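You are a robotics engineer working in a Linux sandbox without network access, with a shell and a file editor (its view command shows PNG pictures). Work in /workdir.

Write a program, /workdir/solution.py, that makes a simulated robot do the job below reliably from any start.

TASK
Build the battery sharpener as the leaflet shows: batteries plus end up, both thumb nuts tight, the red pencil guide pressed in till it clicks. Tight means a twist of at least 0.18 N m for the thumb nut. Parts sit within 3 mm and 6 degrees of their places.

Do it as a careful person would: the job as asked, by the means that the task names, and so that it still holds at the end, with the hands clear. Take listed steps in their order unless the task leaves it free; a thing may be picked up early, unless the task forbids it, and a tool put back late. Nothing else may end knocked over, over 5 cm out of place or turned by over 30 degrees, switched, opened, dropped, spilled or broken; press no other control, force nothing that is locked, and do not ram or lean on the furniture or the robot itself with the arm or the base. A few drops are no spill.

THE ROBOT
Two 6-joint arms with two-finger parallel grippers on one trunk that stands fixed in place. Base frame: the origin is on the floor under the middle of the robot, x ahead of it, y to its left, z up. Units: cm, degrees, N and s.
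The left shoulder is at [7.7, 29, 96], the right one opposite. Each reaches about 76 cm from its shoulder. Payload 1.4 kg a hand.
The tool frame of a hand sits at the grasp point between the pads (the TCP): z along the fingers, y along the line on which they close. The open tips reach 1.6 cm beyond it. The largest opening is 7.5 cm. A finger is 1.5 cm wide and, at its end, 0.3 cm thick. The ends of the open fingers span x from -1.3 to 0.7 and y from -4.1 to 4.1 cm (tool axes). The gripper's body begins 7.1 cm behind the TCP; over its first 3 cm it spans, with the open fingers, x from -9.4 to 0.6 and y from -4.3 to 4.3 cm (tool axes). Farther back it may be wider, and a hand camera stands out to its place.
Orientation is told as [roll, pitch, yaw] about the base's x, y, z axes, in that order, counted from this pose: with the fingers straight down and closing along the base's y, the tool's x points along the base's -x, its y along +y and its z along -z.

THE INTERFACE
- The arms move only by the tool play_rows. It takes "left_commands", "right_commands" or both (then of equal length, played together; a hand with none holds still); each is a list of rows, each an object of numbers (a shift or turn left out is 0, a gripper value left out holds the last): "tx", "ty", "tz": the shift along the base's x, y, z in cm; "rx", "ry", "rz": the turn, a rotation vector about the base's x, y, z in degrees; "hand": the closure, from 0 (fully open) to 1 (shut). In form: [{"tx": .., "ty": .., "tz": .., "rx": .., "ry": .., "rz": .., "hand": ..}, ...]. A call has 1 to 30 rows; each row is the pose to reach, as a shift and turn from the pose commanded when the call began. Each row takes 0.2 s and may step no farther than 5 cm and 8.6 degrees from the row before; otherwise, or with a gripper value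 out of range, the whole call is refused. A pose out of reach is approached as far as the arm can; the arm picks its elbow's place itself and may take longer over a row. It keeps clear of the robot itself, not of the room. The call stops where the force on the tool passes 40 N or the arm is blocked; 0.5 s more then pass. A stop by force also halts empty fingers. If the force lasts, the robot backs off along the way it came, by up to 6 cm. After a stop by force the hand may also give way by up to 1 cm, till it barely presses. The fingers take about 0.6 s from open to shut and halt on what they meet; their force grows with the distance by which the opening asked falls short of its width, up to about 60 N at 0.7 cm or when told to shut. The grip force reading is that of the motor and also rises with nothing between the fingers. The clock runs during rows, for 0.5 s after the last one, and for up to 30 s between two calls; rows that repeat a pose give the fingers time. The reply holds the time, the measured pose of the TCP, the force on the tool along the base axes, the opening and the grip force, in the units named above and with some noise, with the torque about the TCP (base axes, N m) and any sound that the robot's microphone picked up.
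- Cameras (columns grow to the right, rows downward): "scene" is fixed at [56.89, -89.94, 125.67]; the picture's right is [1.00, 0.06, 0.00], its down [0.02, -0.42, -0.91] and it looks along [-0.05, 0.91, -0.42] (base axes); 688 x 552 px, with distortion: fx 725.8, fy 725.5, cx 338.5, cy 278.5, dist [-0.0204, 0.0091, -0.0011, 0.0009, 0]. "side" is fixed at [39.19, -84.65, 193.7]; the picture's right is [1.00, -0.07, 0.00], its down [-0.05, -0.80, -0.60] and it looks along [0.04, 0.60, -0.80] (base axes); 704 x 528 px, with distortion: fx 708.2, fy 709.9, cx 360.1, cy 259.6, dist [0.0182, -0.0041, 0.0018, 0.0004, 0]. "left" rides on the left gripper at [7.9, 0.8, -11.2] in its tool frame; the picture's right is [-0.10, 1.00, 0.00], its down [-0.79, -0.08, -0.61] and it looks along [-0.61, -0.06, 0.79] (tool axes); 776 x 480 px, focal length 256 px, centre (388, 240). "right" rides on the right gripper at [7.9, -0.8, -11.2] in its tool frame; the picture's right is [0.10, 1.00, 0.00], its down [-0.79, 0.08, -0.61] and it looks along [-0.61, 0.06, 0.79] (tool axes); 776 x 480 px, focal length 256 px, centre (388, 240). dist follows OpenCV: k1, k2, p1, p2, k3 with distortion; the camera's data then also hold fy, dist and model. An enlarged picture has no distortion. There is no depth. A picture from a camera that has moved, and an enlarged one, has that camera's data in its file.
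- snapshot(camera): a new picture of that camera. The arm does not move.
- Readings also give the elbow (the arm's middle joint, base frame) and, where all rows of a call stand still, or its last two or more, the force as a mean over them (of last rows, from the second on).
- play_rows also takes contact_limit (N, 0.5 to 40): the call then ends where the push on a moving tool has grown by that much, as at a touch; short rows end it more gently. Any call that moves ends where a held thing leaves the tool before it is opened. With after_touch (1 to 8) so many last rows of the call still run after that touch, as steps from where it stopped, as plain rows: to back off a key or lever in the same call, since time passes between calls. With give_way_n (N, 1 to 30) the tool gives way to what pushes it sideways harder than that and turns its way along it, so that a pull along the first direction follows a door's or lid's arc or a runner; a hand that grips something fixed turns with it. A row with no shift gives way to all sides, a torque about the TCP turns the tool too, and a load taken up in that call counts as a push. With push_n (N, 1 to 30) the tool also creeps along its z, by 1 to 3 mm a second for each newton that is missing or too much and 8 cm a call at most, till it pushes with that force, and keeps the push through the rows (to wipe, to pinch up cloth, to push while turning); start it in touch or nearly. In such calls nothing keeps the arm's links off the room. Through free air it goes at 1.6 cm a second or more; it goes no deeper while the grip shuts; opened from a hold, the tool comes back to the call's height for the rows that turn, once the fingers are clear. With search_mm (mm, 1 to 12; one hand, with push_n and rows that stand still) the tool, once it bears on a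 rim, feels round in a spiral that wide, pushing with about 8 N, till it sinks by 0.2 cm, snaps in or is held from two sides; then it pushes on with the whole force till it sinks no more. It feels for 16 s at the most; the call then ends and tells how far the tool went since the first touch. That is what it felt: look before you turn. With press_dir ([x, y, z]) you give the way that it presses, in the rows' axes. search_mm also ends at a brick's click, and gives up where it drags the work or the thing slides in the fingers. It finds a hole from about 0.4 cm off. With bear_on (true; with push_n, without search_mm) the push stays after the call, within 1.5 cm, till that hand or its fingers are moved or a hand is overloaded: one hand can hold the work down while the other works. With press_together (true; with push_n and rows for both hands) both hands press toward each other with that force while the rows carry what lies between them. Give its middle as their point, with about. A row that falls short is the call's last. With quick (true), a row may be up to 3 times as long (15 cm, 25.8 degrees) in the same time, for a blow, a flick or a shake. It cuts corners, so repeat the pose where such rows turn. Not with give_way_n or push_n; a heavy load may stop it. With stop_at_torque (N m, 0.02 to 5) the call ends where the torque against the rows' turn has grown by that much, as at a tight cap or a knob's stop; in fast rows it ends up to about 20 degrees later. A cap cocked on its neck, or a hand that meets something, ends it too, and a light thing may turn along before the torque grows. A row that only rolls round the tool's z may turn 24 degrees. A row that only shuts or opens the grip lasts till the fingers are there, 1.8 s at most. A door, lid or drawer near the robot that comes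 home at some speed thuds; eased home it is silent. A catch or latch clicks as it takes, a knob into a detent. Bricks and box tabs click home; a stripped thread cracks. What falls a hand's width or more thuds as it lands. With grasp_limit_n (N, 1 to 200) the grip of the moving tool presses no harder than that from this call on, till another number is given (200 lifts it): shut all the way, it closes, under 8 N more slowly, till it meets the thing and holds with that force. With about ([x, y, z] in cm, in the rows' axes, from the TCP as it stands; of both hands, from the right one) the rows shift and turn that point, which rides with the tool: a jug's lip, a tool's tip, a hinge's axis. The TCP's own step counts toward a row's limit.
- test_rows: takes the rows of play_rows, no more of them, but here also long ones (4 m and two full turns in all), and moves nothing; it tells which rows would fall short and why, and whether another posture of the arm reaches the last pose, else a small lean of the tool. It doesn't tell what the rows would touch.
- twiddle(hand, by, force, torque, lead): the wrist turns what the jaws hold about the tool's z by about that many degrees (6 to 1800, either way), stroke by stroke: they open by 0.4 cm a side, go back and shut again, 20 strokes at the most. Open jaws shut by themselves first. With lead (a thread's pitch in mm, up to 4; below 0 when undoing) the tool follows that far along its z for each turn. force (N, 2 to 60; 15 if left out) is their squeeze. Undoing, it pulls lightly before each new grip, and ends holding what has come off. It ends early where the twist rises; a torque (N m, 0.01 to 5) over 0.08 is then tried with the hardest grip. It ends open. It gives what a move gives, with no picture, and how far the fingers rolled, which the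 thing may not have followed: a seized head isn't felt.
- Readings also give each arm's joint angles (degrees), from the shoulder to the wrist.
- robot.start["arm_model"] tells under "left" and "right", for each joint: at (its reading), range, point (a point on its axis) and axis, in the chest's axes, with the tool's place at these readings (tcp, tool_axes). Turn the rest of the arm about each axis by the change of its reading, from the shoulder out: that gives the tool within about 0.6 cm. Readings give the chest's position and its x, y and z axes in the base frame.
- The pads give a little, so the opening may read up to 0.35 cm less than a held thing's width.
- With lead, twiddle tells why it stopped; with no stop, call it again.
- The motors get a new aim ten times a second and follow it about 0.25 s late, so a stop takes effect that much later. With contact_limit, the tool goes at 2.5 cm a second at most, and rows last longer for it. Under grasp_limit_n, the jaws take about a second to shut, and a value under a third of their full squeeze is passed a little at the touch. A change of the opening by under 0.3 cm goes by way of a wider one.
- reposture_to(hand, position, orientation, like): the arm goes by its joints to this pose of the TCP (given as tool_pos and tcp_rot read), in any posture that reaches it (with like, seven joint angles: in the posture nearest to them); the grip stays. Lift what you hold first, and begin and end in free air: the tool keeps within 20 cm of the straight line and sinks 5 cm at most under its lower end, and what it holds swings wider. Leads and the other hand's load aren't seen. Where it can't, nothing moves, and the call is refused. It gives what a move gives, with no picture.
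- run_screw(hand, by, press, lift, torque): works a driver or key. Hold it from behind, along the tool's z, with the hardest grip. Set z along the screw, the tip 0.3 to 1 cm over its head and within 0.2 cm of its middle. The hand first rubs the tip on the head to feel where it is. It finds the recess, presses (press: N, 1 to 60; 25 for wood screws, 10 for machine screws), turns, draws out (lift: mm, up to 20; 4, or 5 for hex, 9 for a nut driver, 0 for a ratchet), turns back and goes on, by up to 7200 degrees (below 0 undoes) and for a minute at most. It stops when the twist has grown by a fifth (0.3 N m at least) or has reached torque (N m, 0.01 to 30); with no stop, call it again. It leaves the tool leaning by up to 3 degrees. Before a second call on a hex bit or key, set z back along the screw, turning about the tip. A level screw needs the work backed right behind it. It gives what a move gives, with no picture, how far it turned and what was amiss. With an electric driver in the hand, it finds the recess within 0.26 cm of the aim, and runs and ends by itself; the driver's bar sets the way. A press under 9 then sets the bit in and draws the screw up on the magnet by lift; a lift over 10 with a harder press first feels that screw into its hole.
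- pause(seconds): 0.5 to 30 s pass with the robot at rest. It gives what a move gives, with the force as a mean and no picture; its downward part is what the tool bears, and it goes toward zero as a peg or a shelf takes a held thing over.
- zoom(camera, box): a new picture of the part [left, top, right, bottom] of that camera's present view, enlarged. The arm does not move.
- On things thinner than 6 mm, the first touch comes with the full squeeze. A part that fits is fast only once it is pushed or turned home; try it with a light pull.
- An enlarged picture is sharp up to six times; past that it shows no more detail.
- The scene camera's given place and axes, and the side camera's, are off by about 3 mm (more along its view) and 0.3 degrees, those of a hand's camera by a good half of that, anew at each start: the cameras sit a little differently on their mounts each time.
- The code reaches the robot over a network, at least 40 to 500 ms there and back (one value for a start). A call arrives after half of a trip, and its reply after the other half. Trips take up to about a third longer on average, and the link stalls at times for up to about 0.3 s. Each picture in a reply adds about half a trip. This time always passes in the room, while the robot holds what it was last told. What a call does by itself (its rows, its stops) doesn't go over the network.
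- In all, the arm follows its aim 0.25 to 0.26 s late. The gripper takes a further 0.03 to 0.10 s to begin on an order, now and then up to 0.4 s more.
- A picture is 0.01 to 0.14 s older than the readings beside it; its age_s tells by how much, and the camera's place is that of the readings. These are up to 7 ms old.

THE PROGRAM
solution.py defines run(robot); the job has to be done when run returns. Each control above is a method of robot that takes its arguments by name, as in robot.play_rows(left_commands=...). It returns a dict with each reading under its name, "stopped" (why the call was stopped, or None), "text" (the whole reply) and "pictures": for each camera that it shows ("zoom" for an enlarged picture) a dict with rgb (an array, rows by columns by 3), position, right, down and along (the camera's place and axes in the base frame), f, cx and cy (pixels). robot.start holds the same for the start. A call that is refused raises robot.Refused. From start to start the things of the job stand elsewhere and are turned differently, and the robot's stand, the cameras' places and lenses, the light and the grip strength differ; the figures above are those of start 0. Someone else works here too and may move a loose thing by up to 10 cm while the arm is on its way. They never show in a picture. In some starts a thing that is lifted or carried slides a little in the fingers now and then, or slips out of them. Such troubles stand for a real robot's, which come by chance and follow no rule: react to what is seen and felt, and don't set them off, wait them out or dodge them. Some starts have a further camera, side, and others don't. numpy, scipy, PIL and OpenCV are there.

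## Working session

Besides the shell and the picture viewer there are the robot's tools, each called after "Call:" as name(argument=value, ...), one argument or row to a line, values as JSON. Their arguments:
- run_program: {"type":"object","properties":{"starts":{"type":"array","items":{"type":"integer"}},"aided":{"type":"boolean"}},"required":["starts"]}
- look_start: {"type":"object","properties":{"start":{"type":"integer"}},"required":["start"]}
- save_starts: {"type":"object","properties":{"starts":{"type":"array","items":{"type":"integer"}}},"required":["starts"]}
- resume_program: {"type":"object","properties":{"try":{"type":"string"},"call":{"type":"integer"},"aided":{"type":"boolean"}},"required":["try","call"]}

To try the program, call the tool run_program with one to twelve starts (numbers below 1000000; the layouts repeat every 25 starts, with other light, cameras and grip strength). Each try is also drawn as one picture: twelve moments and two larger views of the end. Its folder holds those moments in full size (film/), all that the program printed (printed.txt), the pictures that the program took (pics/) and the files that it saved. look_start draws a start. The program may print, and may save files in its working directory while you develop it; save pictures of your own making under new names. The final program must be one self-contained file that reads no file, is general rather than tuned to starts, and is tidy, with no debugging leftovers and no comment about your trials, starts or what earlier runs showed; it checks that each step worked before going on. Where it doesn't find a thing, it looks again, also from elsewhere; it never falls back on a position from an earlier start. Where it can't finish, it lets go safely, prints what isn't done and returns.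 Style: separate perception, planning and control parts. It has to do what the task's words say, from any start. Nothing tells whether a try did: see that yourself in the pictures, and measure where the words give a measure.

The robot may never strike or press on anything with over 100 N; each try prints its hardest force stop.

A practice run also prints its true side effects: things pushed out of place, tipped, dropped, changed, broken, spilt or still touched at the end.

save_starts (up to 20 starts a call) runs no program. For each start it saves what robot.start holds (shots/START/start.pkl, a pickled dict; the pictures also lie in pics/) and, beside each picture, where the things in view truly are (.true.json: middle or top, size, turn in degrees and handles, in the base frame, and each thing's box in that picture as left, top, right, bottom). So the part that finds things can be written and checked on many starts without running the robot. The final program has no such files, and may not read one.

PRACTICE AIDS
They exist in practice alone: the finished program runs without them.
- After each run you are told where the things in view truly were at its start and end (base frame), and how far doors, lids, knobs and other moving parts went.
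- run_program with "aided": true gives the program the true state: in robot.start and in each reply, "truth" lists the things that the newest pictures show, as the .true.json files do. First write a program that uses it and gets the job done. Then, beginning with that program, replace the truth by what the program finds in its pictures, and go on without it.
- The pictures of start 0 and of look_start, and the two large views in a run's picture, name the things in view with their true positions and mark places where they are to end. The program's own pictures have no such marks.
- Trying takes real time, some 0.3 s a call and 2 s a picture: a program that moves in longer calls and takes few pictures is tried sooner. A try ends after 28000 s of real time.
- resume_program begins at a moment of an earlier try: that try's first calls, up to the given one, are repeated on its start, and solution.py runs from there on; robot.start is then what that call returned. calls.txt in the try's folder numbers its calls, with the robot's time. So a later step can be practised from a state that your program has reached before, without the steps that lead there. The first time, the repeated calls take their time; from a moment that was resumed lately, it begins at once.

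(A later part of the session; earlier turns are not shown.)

```bash
cd /workdir; cat src/e_survey.py src/d_detect.py; cat dev/steps.sh dev/brief.sh dev/part.sh dev/mont.py
```

```text
from e_chain import *
# ======================================================================================
# Perception, part 3: what stands where, worked out together with the cameras' errors
# ======================================================================================

# What there is to find, the plainest first.
INVENTORY = ["hood", "base", "leaflet", "motor block", "battery", "battery", "pencil guide", "thumb nut", "thumb nut",
             "idler gear", "gear deck", "drive gear", "shavings cup", "ring gear", "cutter head", "spacer", "spacer", "spacer"]
# What goes with a thing, and how the two lie relative to the spot of the table that they stand on.
COMPANIONS = {"motor block": [Body("motor block", Pose()), Body("motor", Pose(UP * 0.6))],
              "leaflet": [Body("leaflet", LEAFLET_SLANT), Body("leaflet's foot", Pose())]}


class World:
    """What is known of the table: the things on it, and which of them are fitted to the base."""

    def __init__(self):
        self.table = TABLE_HEIGHT
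        self.table_edges = ANYWHERE
        self.things = []
        self.fitted = []

    @property
    def base(self):
        return self.loose("base")[0]

    @property
    def frame(self):
        """The big parts by which the sharpener's pose is seen."""
        return self.fitted_as("hood") or [self.base, *self.fitted_as("gear deck")]

    def loose(self, kind):
        return [thing for thing in self.things if thing.kind == kind and thing not in self.fitted]

    def fitted_as(self, kind):
        return [thing for thing in self.fitted if thing.kind == kind]

    def group(self, thing):
        """The thing with all that moves with it."""
        if thing.kind == "base":
            return [thing, *self.fitted]
        return [thing, *(rider for rider in thing.riders if rider not in self.fitted)]

    @property
    def standing(self):
        """The things that stand on the table itself."""
        carried = [body for thing in self.things for body in self.group(thing)[1:]]
        return [thing for thing in self.things if thing not in carried]

    def bodies(self, without=()):
        return [body for body in [*self.things, BEAM] if body not in without]

    def put(self, thing, pose):
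        move = pose @ thing.pose.inverse()
        for body in self.group(thing):
            body.pose = Pose(move(body.pose.p), proper(move.R @ body.pose.R))

    def stand(self, thing, pose):
        """Notes that a thing stands upright at about this pose."""
        self.put(thing, upright((*pose.p[:2], self.table if thing in self.standing else thing.pose.p[2]), pose.yaw))

    def lose(self, thing, pose):
        """Notes that a thing has fallen from this pose."""
        for body in self.things:
            body.riders = [rider for rider in body.riders if rider is not thing]
        self.fitted = [body for body in self.fitted if body is not thing]
        self.stand(thing, pose)

    def edge_room(self, points):
        """How far inside the table's edge the outermost of the points lies."""
        return -beyond(self.table_edges, points).max()

    @property
    def missing(self):
        """The kinds, one for each piece, that haven't been found."""
        return list((Counter(INVENTORY) - Counter(thing.kind for thing in self.things)).elements())

    def find_missing(self, views):
        for kind in self.missing:
            model = COMPANIONS.get(kind, [Body(kind, Pose())])
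            pose, score = locate(views, model, self.things, self.table, self.table_edges)
            SCORES.append((kind, round(float(score), 2)))  # dev
            if score > PRESENT:
                first, *first.riders = placed(model, pose)
                self.things += [first, *first.riders]

    def find_moved(self, views, suspect):
        """Seeks the suspect, and whatever else isn't seen in its place; tells which things stay lost."""
        lost = []
        for thing in self.standing:
            group = self.group(thing)
            others = [body for body in self.things if body not in group]
            score, weight = presence(views, group, others, self.table)
            if suspect in group or (weight > 0.4 and score < PRESENT + 0.06):
                spot = upright((*thing.pose.p[:2], self.table), thing.pose.yaw)
                model = placed(group, spot.inverse())
                pose, better = locate(views, model, others, self.table, self.table_edges, spot.p)
                log("seek", thing.kind, score, weight, "->", better, thing.pose.p, pose.p, pose.yaw)  # dev
                if better > max(PRESENT, score + 0.03):
                    self.put(thing, pose @ model[0].pose)
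                elif score < PRESENT:
                    lost.append(thing)
        if suspect in self.fitted[-1:] and not lost:
            score, weight = presence(views, [suspect], [body for body in self.things if body is not suspect], self.table)
            if weight > 0.4 and score < 0.35:
                self.lose(suspect, suspect.pose)
                return self.find_moved(views, suspect)
        return lost
SCORES = []  # dev


def register(view, world, seed):
    """The camera's pose near the supposed one that best lays the things' paints on its picture (a random search)."""
    chance, marks = np.random.default_rng(seed), []
    for thing in world.standing:
        corners = Body(thing.kind, Pose()).corners
        points = thing.pose(chance.uniform(corners.min(0), corners.max(0), (400, 3)))
        marks.append((points[contains(thing, points)][:16], evidence_of(view, [thing]) + 0.3, ball_round(thing.kind)[1] ** 0.5))
    points = chance.permutation(cells_at(world.table)[beyond(world.table_edges, CELLS) < -1])[:400]
    marks.append((points[~hidden_from(view.pose.p, points, world.bodies())], likeness(view, "table") - 1, 8.0))
    spread = np.repeat((0.6, np.radians(4)), 3)
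    best, width = np.zeros(6), np.eye(6)
    for blur in (8, 6, 4, 3, 2, 1.5, 1.5):
        trials = best + chance.normal(size=(800, 6)) @ width.T
        axes = Rotation.from_rotvec(trials[:, 3:] * spread[3:]).as_matrix() @ view.pose.R
        scores = -0.03 * (trials ** 2).sum(1)
        for points, image, weight in marks:
            local = (points - view.pose.p - (trials * spread)[:, None, :3]) @ axes
            pixels = view.focal * local[..., :2] / np.maximum(local[..., 2:], 1) + view.centre - 0.5
            values = pick_pixels(cv2.GaussianBlur(image * unscreened(view), (0, 0), blur), pixels) * view.shows(pixels, local[..., 2])
            scores += weight * values.mean(1)
        elite = trials[np.argsort(-scores)[:40]]
        best, width = elite.mean(0), np.linalg.cholesky(1.5 * np.cov(elite.T))
    return view.pose.moved(best * spread)


class Shot:
    """A view in a survey, from a fixed camera or from that of a hand."""

    def __init__(self, view, hand=None):
        self.view, self.hand, self.chain, self.read = view, hand, hand and hand.chain, hand and hand.read
        self.told, self.sightings = view.pose, {}
        self.spread = np.repeat((0.12, np.radians(0.25)) if hand else (0.3, np.radians(0.3)), 3)

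    def expected(self, errors=None):
        return self.chain.true_pose(self.read, errors) @ self.hand.mount if self.hand else self.told

    def sensitivity(self):
        """How the camera moves with each of the chain's errors."""
        pose, steps = self.expected(), 1e-4 * np.eye(len(self.chain.errors))
        return np.transpose([pose.twist_to(self.expected(self.chain.errors + step)) / 1e-4 for step in steps])

    def measure(self, world, radius):
        """Notes where the view shows each thing relative to the camera, and how surely; tells the share that it found."""
        self.sightings, due = {}, 0
        for thing in world.standing:
            group = world.group(thing)
            others = world.bodies(group)
            match, weight = paint_match(self.view, group, others, world.table, radius)
            due += weight >= 0.15
            if match < 0.5 or weight < 0.15:
                continue
            seen = sight([self.view], [body for body in group if body.shape.edges], others, ROUGHLY, radius)
            if seen.quality > 0.35 and seen.count > 8:
                floor = information_of((0.05, 0.05, 0.05, 0.01, 0.01, 0.005 if thing.kind in TURNED_PARTS else 1e3), np.eye(3))
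                information = seen.information - seen.information @ np.linalg.solve(seen.information + floor, seen.information)
                self.sightings[thing] = self.view.pose.inverse() @ seen.pose, information
        return len(self.sightings) / (due + 0.5)

    def find_bearings(self, world):
        """Measures a new view; where that finds little, the camera is taken to be far off and its pose is sought."""
        best = self.measure(world, 1.5), self.view.pose, self.sightings
        for attempt in range(3 if self.chain else 0):
            if best[0] > 0.75:
                break
            self.view.place(self.told)
            self.view.place(register(self.view, world, attempt))
            best = max(best, (self.measure(world, 1.5), self.view.pose, self.sightings), key=lambda one: len(one[2]))
        self.view.place(best[1])
        self.sightings = best[2]


def adjust(world, shots, chains):
    """Moves the things, the cameras and the chains' errors so that all sightings agree (Gauss-Newton).

    Without chains, the table's height stays too.
    """
    things = world.standing
    sizes = [1] + [3] * len(things) + [len(Chain.USUAL_ERRORS)] * len(chains) + [6] * len(shots)
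    slots = {key: np.arange(end - size, end) for key, size, end in zip(["table", *things, *chains, *shots], sizes, np.cumsum(sizes))}
    for tolerance in (300, 100, 30, 10, 10):
        normal, pull = np.zeros((sum(sizes), sum(sizes))), np.zeros(sum(sizes))

        def add(columns, slopes, miss, information):
            normal[np.ix_(columns, columns)] += slopes.T @ information @ slopes
            pull[columns] -= slopes.T @ information @ miss

        if chains:
            add(slots["table"], np.eye(1), np.array([world.table - TABLE_HEIGHT]), np.eye(1) / 0.3 ** 2)
        else:
            add(slots["table"], np.eye(1), np.zeros(1), np.eye(1) * 1e8)
        for thing in things:
            add(slots[thing], np.eye(3), np.zeros(3), np.diag([0.1, 0.1, 10]))
        for chain in chains:
            add(slots[chain], np.eye(len(chain.errors)), chain.errors - chain.USUAL_ERRORS, np.diag(chain.ERROR_SPREAD ** -2))
        for shot in shots:
            camera, columns, slopes = shot.view.pose, slots[shot], np.eye(6)
            if shot.chain in chains:
                columns, slopes = np.r_[columns, slots[shot.chain]], np.c_[slopes, -shot.sensitivity]
            add(columns, slopes, shot.expected().twist_to(camera), np.diag(shot.spread ** -2))
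            for thing, (local, information) in shot.sightings.items():
                seen = camera @ local
                miss = thing.pose.twist_to(seen)
                if thing.kind not in TURNED_PARTS:
                    miss[3:] = np.cross(thing.pose.R[:, 2], seen.R[:, 2])
                lever = np.eye(6)
                lever[:3, 3:] = np.cross(seen.p - camera.p, np.eye(3))
                add(np.r_[slots[shot], slots[thing], slots["table"]], np.c_[lever, -np.eye(6)[:, [0, 1, 5, 2]]], miss,
                    information / (1 + miss @ information @ miss / tolerance))
                MISS[id(shot), id(thing)] = miss @ information @ miss, thing.kind, miss.reshape(2, 3) @ thing.pose.R, np.diag(information)  # dev
        step = np.linalg.solve(normal, pull)
        world.table += step[0]
        for thing in things:
            x, y, yaw = step[slots[thing]]
            world.put(thing, thing.pose.moved(np.array([x, y, step[0], 0, 0, yaw])))
        for chain in chains:
            chain.errors = chain.errors + step[slots[chain]]
        for shot in shots:
            shot.view.place(shot.view.pose.moved(step[slots[shot]]))
MISS = {}  # dev
from c_vision import *
# ======================================================================================
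# Perception, part 2: finding things on the table by their paint
# ======================================================================================

# Mean and spread of log(red / green), log(blue / green) and log brightness, each less the table's.
PAINTS = {
    "table": ((0, 0, -0.2), (0.035, 0.04, 0.35)),
    "blue": ((0.03, 0.9, -0.9), (0.13, 0.2, 0.55)),
    "white": ((0.32, 0.12, 0.6), (0.05, 0.07, 0.22)),
    "print": ((0.3, 0.14, 0.35), (0.06, 0.08, 0.4)),
    "grey": ((0.3, 0.16, 0.0), (0.05, 0.045, 0.35)),
    "label": ((0.27, 0.14, 0.0), (0.07, 0.06, 0.35)),
    "steel": ((0.3, 0.07, -0.3), (0.08, 0.1, 0.4)),
    "shaded": ((0.3, 0.03, -0.95), (0.11, 0.11, 0.55)),
    "black": ((0.22, 0.1, -1.6), (0.11, 0.09, 0.4)),
    "smoke": ((0.31, -0.05, -0.95), (0.07, 0.05, 0.25)),
    "green": ((-0.7, -0.55, -1.2), (0.2, 0.15, 0.4)),
    "orange": ((1.08, -0.75, -0.5), (0.13, 0.2, 0.35)),
    "red": ((1.8, 0.0, -1.05), (0.24, 0.14, 0.4)),
    "wood": ((0.61, -0.43, -0.34), (0.06, 0.11, 0.27)),
    "brass": ((0.55, -1.0, -0.75), (0.09, 0.2, 0.42)),
}
TABLE_TONE = (-0.24, -0.27, 4.45)  # stands in where a picture shows too little of the table
ROUGHLY = (1.5, 1.5, 0.6, 0.015, 0.015, 0.12)  # how far a thing found by its paint may seem off
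PRESENT = 0.56
# After how many degrees the bulk of a thing that isn't round looks the same again.
TURNS_ALIKE = {"base": 180, "hood": 180, "gear deck": 180, "motor block": 90, "leaflet": 360}
CELL = 0.5
CELLS = np.dstack(np.meshgrid(np.arange(0, 108, CELL), np.arange(-72, 72, CELL), indexing="ij"))
ANYWHERE = ConvexHull(CELLS[::20, ::20].reshape(-1, 2)).equations


@functools.lru_cache(12)
def tones_of(view):
    """The three measures of PAINTS for each pixel."""
    red, green, blue = np.log(cv2.GaussianBlur(view.rgb.astype(np.float32), (0, 0), 0.7) + 6).transpose(2, 0, 1)
    tones = np.array([red - green, blue - green, (red + green + blue) / 3])
    table = tones[:, (tones[0] > -0.6) & (tones[0] < -0.12) & (tones[1] < -0.08) & (tones[2] > 3.6)]
    return np.float16(tones - (np.median(table, axis=1) if table.shape[1] > 2000 else np.array(TABLE_TONE))[:, None, None])


@functools.lru_cache(36)
def likeness(view, paint):
    """For each pixel, from 0 to 1, how like the paint it is."""
    tones = np.float32(tones_of(view))
    off = sum(((tone - mean) / spread) ** 2 for tone, mean, spread in zip(tones, *PAINTS[paint])) / 10
    like = (1 if paint == "table" else 1 - likeness(view, "table")) / (1 + off * off * off)
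    if paint == "print":  # paper is told from a wall by what is printed on it
        marks = np.clip(cv2.morphologyEx(tones[2], cv2.MORPH_BLACKHAT, np.ones((7, 7))) - 0.08, 0, 0.2)
        like = like * np.minimum(1, 150 * cv2.blur(marks * like, (25, 25)))
    return like


def evidence_of(view, bodies):
    """For each pixel, how much it speaks for the bodies' paints, above all the first, or against them."""
    likes = [likeness(view, paint) for paint in dict.fromkeys(s.paint for body in bodies for s in body.shape.solids)]
    return np.maximum(likes[0], 0.5 * np.max(likes, axis=0)) - 0.3 - 0.7 * likeness(view, "table")


def ray_ends(view, pixels, table):
    """Rays through the pixels, and the multiple of each that reaches the table's plane."""
    rays = view.rays(pixels)
    return rays, (view.pose.p[2] - table) / np.maximum(-rays[:, 2], 0.05)


def beyond(edges, points):
    """How far outside the table's edges the points lie."""
    return (points[..., :2] @ edges[:, :2].T + edges[:, 2]).max(-1)


@functools.lru_cache(12)
def unscreened(view):
    """A mask of the pixels that don't show the robot."""
    grid = np.dstack(np.meshgrid(*[np.arange(1.5, size, 4) for size in view.size]))
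    rays, lengths = ray_ends(view, grid.reshape(-1, 2), TABLE_HEIGHT)
    hidden = hidden_from(view.pose.p, view.pose.p + rays * lengths[:, None], [BEAM], view.screens, -0.3)
    return cv2.resize(np.uint8(~hidden).reshape(grid.shape[:2]), tuple(map(int, view.size)))


def cells_at(height, cells=CELLS):
    return np.dstack([cells, np.full(cells.shape[:2], height)])


def cell_map(view, height):
    """The homography from a cell at this height (column, row) to its pixel."""
    lens = np.array([[view.focal, 0, view.centre[0] - 0.5], [0, view.focal, view.centre[1] - 0.5], [0, 0, 1]])
    return lens @ view.pose.R.T @ np.c_[(0, CELL, 0), (CELL, 0, 0), (*CELLS[0, 0], height) - view.pose.p]


def laid_flat(view, image, height):
    """An image as it falls on the cells at this height; 0 where they are out of view."""
    mapping, (rows, columns) = cell_map(view, height), CELLS.shape[:2]
    ahead = np.add.outer(mapping[2, 1] * np.arange(rows), mapping[2, 0] * np.arange(columns)) > 2 - mapping[2, 2]
    return ahead * cv2.warpPerspective(image, mapping, (columns, rows), flags=cv2.INTER_LINEAR | cv2.WARP_INVERSE_MAP)


def pixel_weights(view, bodies, table, top):
    """Nothing where a pixel shows the bodies or the robot, and little where no cell of the table top lies behind it."""
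    weights = 0.25 + 0.75 * cv2.warpPerspective(np.float32(top), cell_map(view, table), tuple(map(int, view.size)))
    for body in bodies:
        for solid in body.shape.solids:
            pixels, depths = view.project(body.pose(hull_of(solid).corners))
            if depths.min() > 2:
                outline_pixels = cv2.convexHull(np.int32(pixels.round()))
                cv2.polylines(cv2.fillConvexPoly(weights, outline_pixels, 0), [outline_pixels], True, 0, 3)
    return weights * unscreened(view)


def find_table(views, height):
    """The edges of the table top as far as it is seen, as rows (normal, offset) that are positive outside."""
    green = np.max([laid_flat(view, likeness(view, "table"), height) for view in views], axis=0) > 0.5
    patches = cv2.connectedComponents(cv2.morphologyEx(np.uint8(green), cv2.MORPH_OPEN, np.ones((5, 5))))[1]
    sizes = np.bincount(patches.ravel(), patches.ravel() > 0)
    if sizes.max() < 2000:
        return ANYWHERE
    rim = cv2.convexHull(np.float32(CELLS[(sizes > 0.1 * sizes.max())[patches]]))
    return ConvexHull(cv2.approxPolyDP(rim, 0.6, True)[:, 0]).equations


def contains(body, points, grown=0.1):
    local, inside = body.pose.inverse()(points), False
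    for solid in body.shape.solids:
        off = np.abs(local[..., :2] - (solid.x, solid.y))
        radius = np.linalg.norm(off, axis=-1)
        across = (off - solid[:2]).max(-1) if isinstance(solid, Box) else np.maximum(radius - solid.radius, solid.bore - radius)
        inside = inside | ((across < grown) & (local[..., 2] > solid.z0 - grown) & (local[..., 2] < solid.z1 + grown))
    return inside


def sweep(views, masks, model, table, yaws):
    """For each yaw and cell, the evidence that the model stands there, gathered over level slices of it."""
    corners = np.vstack([body.corners for body in model])
    span = CELL * np.arange(-(count := int(np.linalg.norm(corners[:, :2], axis=1).max() / CELL) + 1), count + 1)
    patch = np.dstack(np.meshgrid(span, span, indexing="ij"))
    images = [evidence_of(view, model) * mask for view, mask in zip(views, masks)]
    scores, area = np.zeros((len(yaws), *CELLS.shape[:2]), np.float32), np.zeros(len(yaws))
    for height in corners[:, 2].max() * np.array([0.1, 0.35, 0.6, 0.9]):
        flats = [laid_flat(view, image, table + height) for view, image in zip(views, images)]
        flat = sum(flats) + sum(cv2.dilate(flat, None) for flat in flats)
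        for i, yaw in enumerate(yaws):
            points = upright((0, 0, 0), -yaw)(cells_at(height, patch))
            section = np.float32(np.any([contains(body, points) for body in model], axis=0))
            scores[i] += cv2.filter2D(flat, -1, section, borderType=cv2.BORDER_CONSTANT)
            area[i] += section.sum()
    return scores / area[:, None, None]


def paint_match(view, bodies, others, table, play=0.7):
    """How well, up to 1, the picture shows the bodies' paints with none of them round about, and what the view counts for.

    The bodies may be off by the play (cm).
    """
    pixels, depths = view.project(np.vstack([body.corners for body in bodies]))
    scale = view.scale_at(bodies[0].pose.p)
    low, high = pixels.min(0) - 0.8 * scale, pixels.max(0) + 0.8 * scale
    if depths.min() < 3 or (high < 0).any() or (low > view.size).any():
        return 0.0, 0.0
    pixels = np.dstack(np.meshgrid(*np.linspace(low, high, 28).T)).reshape(-1, 2)
    rays, lengths = ray_ends(view, pixels, table)
    paints = np.full(len(pixels), "table", object)
    for body in bodies:
        origin, local = body.pose.inverse()(view.pose.p), rays @ body.pose.R
        for solid in body.shape.solids:
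            hits = first_hit(solid, origin, local)
            paints[hits < lengths], lengths = solid.paint, np.minimum(hits, lengths)
    shown = view.shows(pixels, 9 + lengths) & ~hidden_from(view.pose.p, view.pose.p + rays * lengths[:, None], others, view.screens)
    own = paints != "table"
    if (shown & own).sum() < 0.2 * own.sum() + 1:
        return 0.0, 0.0
    shifts = play * scale * np.array(list(itertools.product(np.linspace(-1, 1, 7), repeat=2)))
    total, weights = 0.0, 0.0
    for paint in set(paints[shown]):
        spots = pixels[shown & (paints == paint)][:, None] + shifts
        likes = pick_pixels(likeness(view, paint), spots)
        if paint == "table":
            likes = np.maximum(likes, 0.7 - np.max([pick_pixels(likeness(view, p), spots) for p in set(paints[own])], axis=0))
        total, weights = total + likes.sum(0) / len(likes) ** 0.5, weights + len(likes) ** 0.5
    return float(total.max() / weights), shown[own].mean() * min(1.0, scale / 8)


def presence(views, bodies, others, table):
    """The paint match over all views, and what they count for together."""
    matches, weights = np.transpose([paint_match(view, bodies, others, table) for view in views])
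    return (matches @ weights + 0.3 * 0.4) / (weights.sum() + 0.3), weights.sum()


def placed(model, pose):
    return [body.at(pose @ body.pose) for body in model]


def candidates(views, model, others, table, edges, near):
    """Some upright poses on free cells of the table at which the model may stand."""
    kind, depths = model[0].kind, -beyond(edges, CELLS)
    yaws = np.arange(0, TURNS_ALIKE.get(kind, 10), 10)
    scores = sweep(views, [pixel_weights(view, others, table, depths > 0.5) for view in views], model, table, yaws)
    radius = min(3.0, *half_sizes(model[0].shape.solids[0]))
    scores[:, depths < radius - 0.5] = -np.inf
    for body in others:
        taken = np.abs(CELLS - body.pose.p[:2]).max(2) < 2 * ball_round(body.kind)[1] + radius
        taken[taken] = contains(body, cells_at(table + 0.5)[taken], radius)
        scores[:, taken] = -np.inf
    if near is not None:
        scores -= 0.004 * len(views) * np.linalg.norm(CELLS - near[:2], axis=2)
    found = []
    for _ in range(8):
        i, *cell = np.unravel_index(scores.argmax(), scores.shape)
        found.append(upright((*CELLS[tuple(cell)], table), yaws[i]))
        close = np.linalg.norm(CELLS - found[-1].p[:2], axis=2) < max(2.5, 0.4 * ball_round(kind)[1])
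        scores[(abs(wrap(yaws - yaws[i])) < 25)[:, None, None] & close] = -np.inf
    return found


def locate(views, model, others, table, edges, near=None):
    """The likeliest pose of a model on the table, if need be near a point, and its presence there."""
    flips = [upright((0, 0, 0), yaw) for yaw in ((0, 180) if TURNS_ALIKE.get(model[0].kind) == 180 else (0,))]
    poses = [pose @ flip for pose in candidates(views, model, others, table, edges, near) for flip in flips]
    scores = np.array([presence(views, placed(model, pose), others, table)[0] for pose in poses])
    best = np.argmax(scores - [0 if near is None else 0.004 * np.linalg.norm(pose.p - near) for pose in poses])
    if len(flips) == 1:
        return poses[best], scores[best]
    both = [poses[best] @ flip for flip in flips]
    seen = [[sight([view], placed(model[:1], way), others + placed(model[1:], way), ROUGHLY, 1.5) for way in both] for view in views]
    return both[np.argmax(np.sum([[one.quality * one.count ** 0.5 for one in pair] for pair in seen], axis=0))], scores[best]
#!/bin/bash
# one line per plan / trouble
grep "==\|DAB\|STUCK\|SETBACK\|Error\|AFTER\|##### end" $1/log.txt | sed -e 's/^\[ *[0-9]* //' -e 's/\] / /' | awk '/DAB/{printf "d%s",$3;next} /STUCK/{printf " S%s@%s",$3,$4;next} /AFTER/{sub(/^c[0-9]+ AFTER [a-z ]+/,"");printf " A:%s",$0;next} {printf "\n%s",$0} END{print ""}' | sed -e 's/  */ /g' | cut -c1-${2:-220}
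#!/bin/bash
# brief.sh run [from_call]
grep -v "^\[.*\]    \. " $1/log.txt | grep -v "held \|standing\|####" | sed -e 's/base shift \[[^]]*\]//' | awk -v f=${2:-0} '{c=$0; sub(/^\[ *[0-9]+ c/,"",c); if (c+0>=f || $0 !~ /^\[/) print}' | cut -c1-${3:-150}
#!/bin/bash
# part.sh run from to [grep -v pattern]
awk -v f=$2 -v t=$3 '{c=$0; sub(/^\[ *[0-9]+ c/,"",c); if (c+0>=f && c+0<t) print}' $1/log.txt | grep -v "${4:-frame q\|held }" | sed -e 's/^\[ *[0-9]* //' -e "s/{'contact_limit': 20}//" -e 's/  */ /g' -e 's/\[ /[/g' -e 's/ \]/]/g' | cut -c1-${5:-170}
#!/usr/bin/env python3
import sys,glob
from PIL import Image,ImageDraw
# usage: mont.py out cols scale files...
out,cols,sc=sys.argv[1],int(sys.argv[2]),float(sys.argv[3])
fs=sys.argv[4:]
ims=[Image.open(f).convert('RGB') for f in fs]
ims=[im.resize((int(im.width*sc),int(im.height*sc)),Image.LANCZOS) for im in ims]
w=max(i.width for i in ims);h=max(i.height for i in ims)
W=Image.new('RGB',(w*cols,h*((len(ims)+cols-1)//cols)))
for i,im in enumerate(ims):
    ImageDraw.Draw(im).text((3,3),fs[i].split('/')[-1][:-4],fill=(255,255,0))
    W.paste(im,((i%cols)*w,(i//cols)*h))
W.save(out)
```

Call:
run_program(
  starts=[3,5],
  aided=true,
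)

```text
start 3: the program ran to its end; ended at 1857 s after 870 calls; force stops 0; side effects: none; picture: runs/022_start3/film.png
truly, at the start (base frame, cm): sharpener base middle [51.5, -9.6, 80.0], turned -76.0 degrees; drive gear middle [39.7, 5.0, 75.7], turned -84.0 degrees; idler gear middle [29.5, 6.3, 74.8], turned -66.0 degrees; spacer middle [46.0, 6.5, 75.0], turned -82.0 degrees; spacer middle [48.5, 18.3, 75.0], turned -74.0 degrees; spacer middle [35.0, 23.2, 75.0], turned -91.0 degrees; gear deck middle [61.3, 19.5, 74.9], turned -73.0 degrees; motor middle [48.3, 31.7, 77.8], turned -106.0 degrees; cutter head middle [30.4, -19.5, 77.0], turned -62.0 degrees; shavings cup middle [32.7, -34.0, 76.7], turned -69.0 degrees; ring gear middle [33.6, -45.9, 74.7], turned -79.0 degrees; battery middle [57.2, -24.4, 76.5], turned -121.0 degrees; battery middle [45.0, -23.7, 76.5], turned -123.0 degrees; sharpener hood middle [57.3, -38.8, 79.4], turned -74.0 degrees; thumb nut middle [44.4, -34.9, 74.7], turned -78.0 degrees; thumb nut middle [44.4, -45.3, 74.7], turned -71.0 degrees
truly, at the end (base frame, cm): sharpener base middle [38.6, -10.1, 80.0], turned -89.0 degrees; drive gear middle [38.5, -5.8, 77.3], turned -82.0 degrees; idler gear middle [38.6, -9.6, 76.4], turned -35.0 degrees; spacer middle [42.2, -12.5, 76.6], turned -101.0 degrees; spacer middle [35.0, -12.6, 76.6], turned -112.0 degrees; spacer middle [38.4, -1.9, 76.6], turned -160.0 degrees; gear deck middle [38.5, -7.5, 78.5], turned -89.0 degrees; motor middle [38.6, -11.6, 79.0], turned -109.0 degrees; cutter head middle [38.4, -5.8, 81.4], turned -31.0 degrees; shavings cup middle [38.4, -5.9, 80.7], turned -7.0 degrees; ring gear middle [38.3, -5.9,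 83.5], turned -8.0 degrees; battery middle [36.4, -16.8, 78.1], turned -101.0 degrees; battery middle [40.9, -16.7, 78.1], turned -72.0 degrees; sharpener hood middle [38.5, -10.2, 81.0], turned -89.0 degrees; thumb nut middle [35.0, -12.6, 85.6], turned -61.0 degrees; thumb nut middle [42.2, -12.5, 85.6], turned -52.0 degrees
The sharpener is built.

start 5: the program ran to its end; ended at 2276 s after 1024 calls; force stops 0; side effects: none; picture: runs/022_start5/film.png
truly, at the start (base frame, cm): sharpener base middle [61.3, 0.6, 80.0], turned -94.0 degrees; drive gear middle [45.5, 12.3, 75.7], turned -116.0 degrees; idler gear middle [49.4, 26.6, 74.8], turned -125.0 degrees; spacer middle [50.0, 18.2, 75.0], turned -119.0 degrees; spacer middle [65.8, 12.9, 75.0], turned -55.0 degrees; spacer middle [60.0, 26.6, 75.0], turned -95.0 degrees; gear deck middle [68.3, 23.4, 74.9], turned -78.0 degrees; motor middle [61.0, 39.7, 77.8], turned -58.0 degrees; cutter head middle [47.8, -14.9, 77.0], turned -125.0 degrees; shavings cup middle [46.2, -21.3, 76.7], turned -93.0 degrees; ring gear middle [40.0, -36.2, 74.7], turned -86.0 degrees; battery middle [52.7, -15.5, 76.5], turned -79.0 degrees; battery middle [53.8, -22.2, 76.5], turned -108.0 degrees; sharpener hood middle [68.3, -23.2, 79.4], turned -67.0 degrees; thumb nut middle [53.2, -27.1, 74.7], turned -104.0 degrees; thumb nut middle [52.9, -37.9, 74.7], turned -104.0 degrees
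truly, at the end (base frame, cm): sharpener base middle [45.3, -2.1, 80.0], turned -89.0 degrees; gear deck middle [45.3, 0.5, 78.5], turned -88.0 degrees; sharpener hood middle [45.4, -2.1, 81.0], turned -89.0 degrees; thumb nut middle [41.8, -4.6, 85.6], turned -74.0 degrees; thumb nut middle [49.0, -4.4, 85.6], turned -84.0 degrees; pencil guide middle [45.3, 2.3, 86.5], turned -130.0 degrees; motor rest middle [61.0, 39.7, 75.4], turned -58.0 degrees; door lever middle [23.9, 82.2, 102.1], turned to -0.0 degrees (shut 0.0, open 40.0)
truly, parts that move: door lever turns from 0 (shut) to 40 (open) degrees: -0 at the start, -0 to -0 on the way, -0 at the end
The sharpener is built.
```

View /workdir/runs/022_start3/film.png

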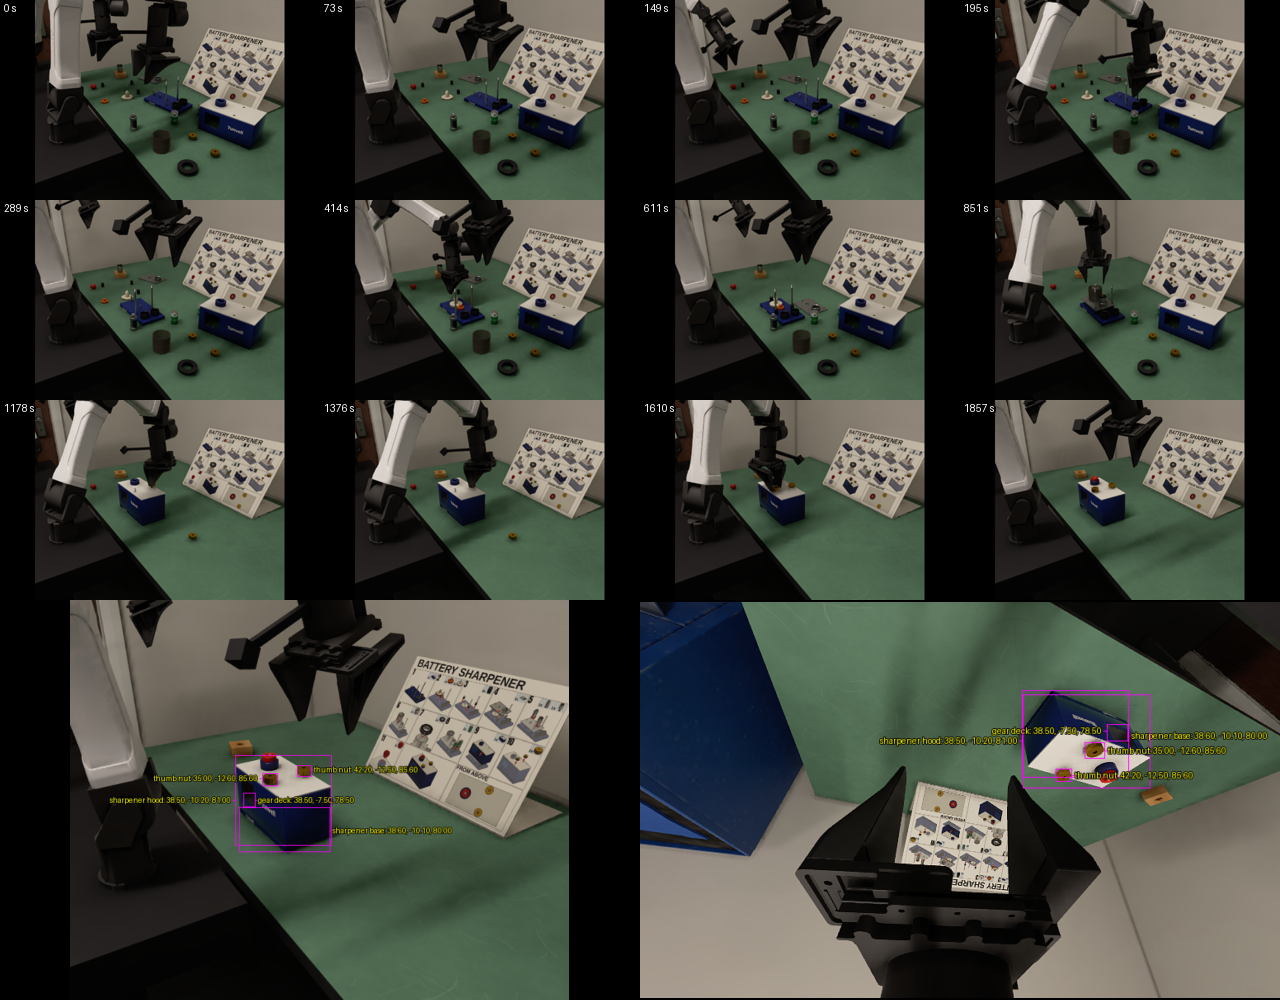

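```bash
cd /workdir; for r in runs/022_start3 runs/022_start5; do dev/steps.sh $r 200; grep "TWIST\|CLICK\|HEARD\|BED\|strokes" $r/log.txt | cut -c1-200 | sed -e 's/  */ /g'; done
```

```text
c56 == base to [ 38.5 -10.5 74.16] -90.00 left 0.71 (-45.90655685095862, 41.99999999999999)
c75 == idler gear direct right 1.23 [60. 0.] [91. 0.] 0 A:0.76 0.73 256 [-0.01 0.09 -0.1 ] 37
c110 == drive gear direct right 0.12 [50. 14.] [51. 14.] 0 A:0.77 0.74 379 [ 0.02 0.05 -0.02] 49
c137 == spacer direct left 2.03 [-10. 7.] [-79. 7.] 0 A:0.73 0.65 252 [-0.04 -0.03 -0.14] 61
c167 == spacer direct right 3.47 [40. 14.] [21. 14.] 2.50 A:0.79 0.70 236 [-0.02 -0.01 0.04] 73
c197 == spacer direct left 3.82 [-20. 21.] [-59. 21.] 2.00 A:0.80 0.73 256 [-0.04 0.03 0.05] 87
c229 == gear deck [ 50.5 -12. 74.16] left 2.11 [-42. 42.] [-59. 42.] 0
c248 == gear deck direct right 1.84 [1. 7.] [1. 7.] 0 S1@7.37d1 A:0.78 0.82 504 [-0.03 0.03 0.12] 112
c289 == cutter head direct right 0.08 [10. 7.] [41. 7.] 0 A:0.74 0.70 460 [-0.02 0.04 0.1 ] 124
c313 == motor direct left 9.03 [ 4. 21.] [ 1. 21.] 0 A:0.80 0.77 159 [-0.02 0.04 0.04] 146
c349 == shavings cup direct right 0.11 [-10. 14.] [51. 14.] 0 A:0.71 0.73 259 [-0.03 -0.11 -0.05] 174
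c391 == ring gear direct right 1.68 [-30. 7.] [41. 7.] 0 A:0.77 0.84 122 [-0.11 -0.13 0.02] 190
c420 == battery direct right 1.06 [10. 14.] [61. 14.] 0 A:0.76 0.71 299 [ 0.03 -0.05 0.07] 202
c447 == battery [ 47.5 -21. 74.16] right 1.10 [-50. 35.] [10. 35.] 0
c464 == battery direct right 1.26 [10. 7.] [-29. 7.] 0 A:0.75 0.65 305 [-0.03 -0.02 0.08] 219
c491 == hood direct right 3.49 [17. 14.] [ 1. 14.] 0 S1@1.24d1 A:0.79 0.85 430 [-0.07 -0.08 -0.06] 250
c548 == thumb nut direct right 1.60 [-20. 7.] [21. 7.] 0.55 A:0.86 0.76 214 [0.11 0.02 0.04] 266
c673 == thumb nut direct right 1.59 [-10. 7.] [31. 7.] 0.55 A:0.84 0.78 213 [0.11 0.04 0.04] 298
c821 == pencil guide direct left 1.55 [-40. 14.] [-59. 14.] 0.45 A:0.82 0.81 214 [-0.04 0.06 -0.2 ] 334 A:0.82 0.76 191 [-0.03 0.04 0.09] 337
c870 ##### end cpu 341.72 rss 354
[1616 c544] BED [0.1 0.1] 249
[1716 c577] strokes 7 106 -54
[2331 c670] TWIST True -0.02 stopped in row 11 (right hand): the torque grew by the amount asked; the commanded pose is now the measured one
[2415 c701] strokes 7 111 -49
[3062 c794] TWIST True -0.06 stopped in row 11 (right hand): the torque grew by the amount asked; the commanded pose is now the measured one
[3069 c797] strokes 0 105 -55
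[3104 c806] TWIST True 0.00 stopped in row 8 (right hand): the torque grew by the amount asked; the commanded pose is now the measured one
[3111 c809] strokes 7 110 -50
[3154 c818] TWIST True -0.07 stopped in row 11 (right hand): the torque grew by the amount asked; the commanded pose is now the measured one
[3252 c858] . l 5 to [37.89 -5.93 88.75] err [-0.06 -0.09 0.31] 1.0deg F [ 0. -1. 2.] T [0.06 0.05 0.04] w 0.02 HEARD snap
[3284 c863] CLICK 1

c55 == base to [46. -1.5 73.83] -90.00 left 0.96 (-54.12677881008955, 42.0)
c74 == idler gear [ 41.5 -25.5 73.83] left 0.99 [ 0. 49.] [-50. 49.] 0
c93 == idler gear direct right 1.43 [-33. 0.] [91. 0.] 0 A:0.79 0.72 263 [ 0.01 0.08 -0.06] 40
c124 == drive gear direct left 0.18 [-20. 7.] [-9. 7.] 0 A:0.78 0.74 389 [0.02 0.01 0.01] 50
c151 == spacer direct left 2.27 [-10. 14.] [-69. 14.] 0 A:0.74 0.66 254 [ 0.03 -0.04 -0.17] 62
c178 == spacer direct left 4.50 [-0. 28.] [-49. 28.] 1.50 A:0.76 0.72 273 [ 0.03 0.01 -0.01] 74
c205 == spacer direct left 5.17 [-20. 35.] [-49. 35.] 1.00
c208 SETBACK the spacer isn't where it was
c208 SETBACK! the spacer isn't where it was
c223 == spacer direct left 6.08 [-30. 42.] [-49. 42.] 0.50 A:0.72 0.71 310 [-0.05 0.09 0.07] 93
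c251 == gear deck [44.5 16.5 73.83] left 2.02 [-8. 42.] [-19. 42.] 0
c268 == gear deck direct left 3.77 [-9. 21.] [-9. 21.] 1.00 S1@7.36d1 A:0.78 0.80 438 [-0.02 0.04 0.1 ] 116
c304 == cutter head direct right 0.16 [40. 14.] [41. 14.] 0 A:0.67 0.69 423 [0.03 0. 0.08] 131
c333 == motor direct left 9.09 [11. 28.] [ 1. 28.] 0 A:0.76 0.71 160 [0.04 0.03 0.04] 150
c366 == shavings cup direct right 0.57 [10. 21.] [51. 21.] 0 A:0.68 0.72 244 [ 0.1 -0.06 -0.09] 178
c408 == ring gear direct right 1.71 [-10. 14.] [41. 14.] 0 A:0.73 0.85 127 [ 0.07 -0.07 -0.01] 194
c437 == battery direct right 0.89 [10. 14.] [61. 14.] 0 A:0.75 0.66 299 [ 0.04 -0.08 0.09] 206
c465 == battery direct right 1.61 [-10. 7.] [-29. 7.] 0 A:0.73 0.61 314 [0.03 0.01 0.04] 218
c493 == hood [47.5 21. 73.83] right 4.40 [52. 56.] [31. 56.] 0
c513 == hood direct left 4.67 [-9. 28.] [-9. 28.] 0 S1@2.24d1 S1@1.76 S9@1.71 S1@1.03 S9@1.03 A:0.60 0.83 460 [-0.01 -0.03 0.04] 318
c689 == thumb nut direct right 1.62 [10. 14.] [31. 14.] 0.55
c693 SETBACK the thumb nut isn't where it was
c693 SETBACK! the thumb nut isn't where it was
c708 == thumb nut direct right 1.62 [-10. 14.] [32. 14.] 0.55 A:0.82 0.78 219 [-0.03 0.06 0.03] 338
c829 == thumb nut direct right 1.77 [-20. 7.] [31. 7.] 0.55 A:0.79 0.77 216 [-0.04 0.05 0.03] 373
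c980 == pencil guide direct left 1.43 [10. 14.] [-29. 14.] 0.45 A:0.80 0.75 214 [ 0. 0.05 -0.25] 406 A:0.81 0.70 206 [0.05 0.01 0.04] 409
c1024 ##### end cpu 401.27 rss 370
[2556 c685] BED [0.1 0.09] 317
[2701 c733] strokes 7 111 -49
[3296 c826] TWIST True -0.09 stopped in row 10 (right hand): the torque grew by the amount asked; the commanded pose is now the measured one
[3417 c860] strokes 7 116 -44
[3926 c953] TWIST True -0.06 stopped in row 10 (right hand): the torque grew by the amount asked; the commanded pose is now the measured one
[3935 c956] strokes 7 111 -49
[3965 c965] TWIST True -0.01 stopped in row 5 (right hand): the torque grew by the amount asked; the commanded pose is now the measured one
[3973 c968] strokes 7 116 -44
[4007 c977] TWIST True 0.01 stopped in row 6 (right hand): the torque grew by the amount asked; the commanded pose is now the measured one
[4086 c1014] . l 5 to [45.14 2.88 88.65] err [ 0.3 -0.12 0.19] 0.9deg F [ 5. -3. 5.] T [0.01 0. 0. ] w 0.00 HEARD snap
[4102 c1018] CLICK 1
```

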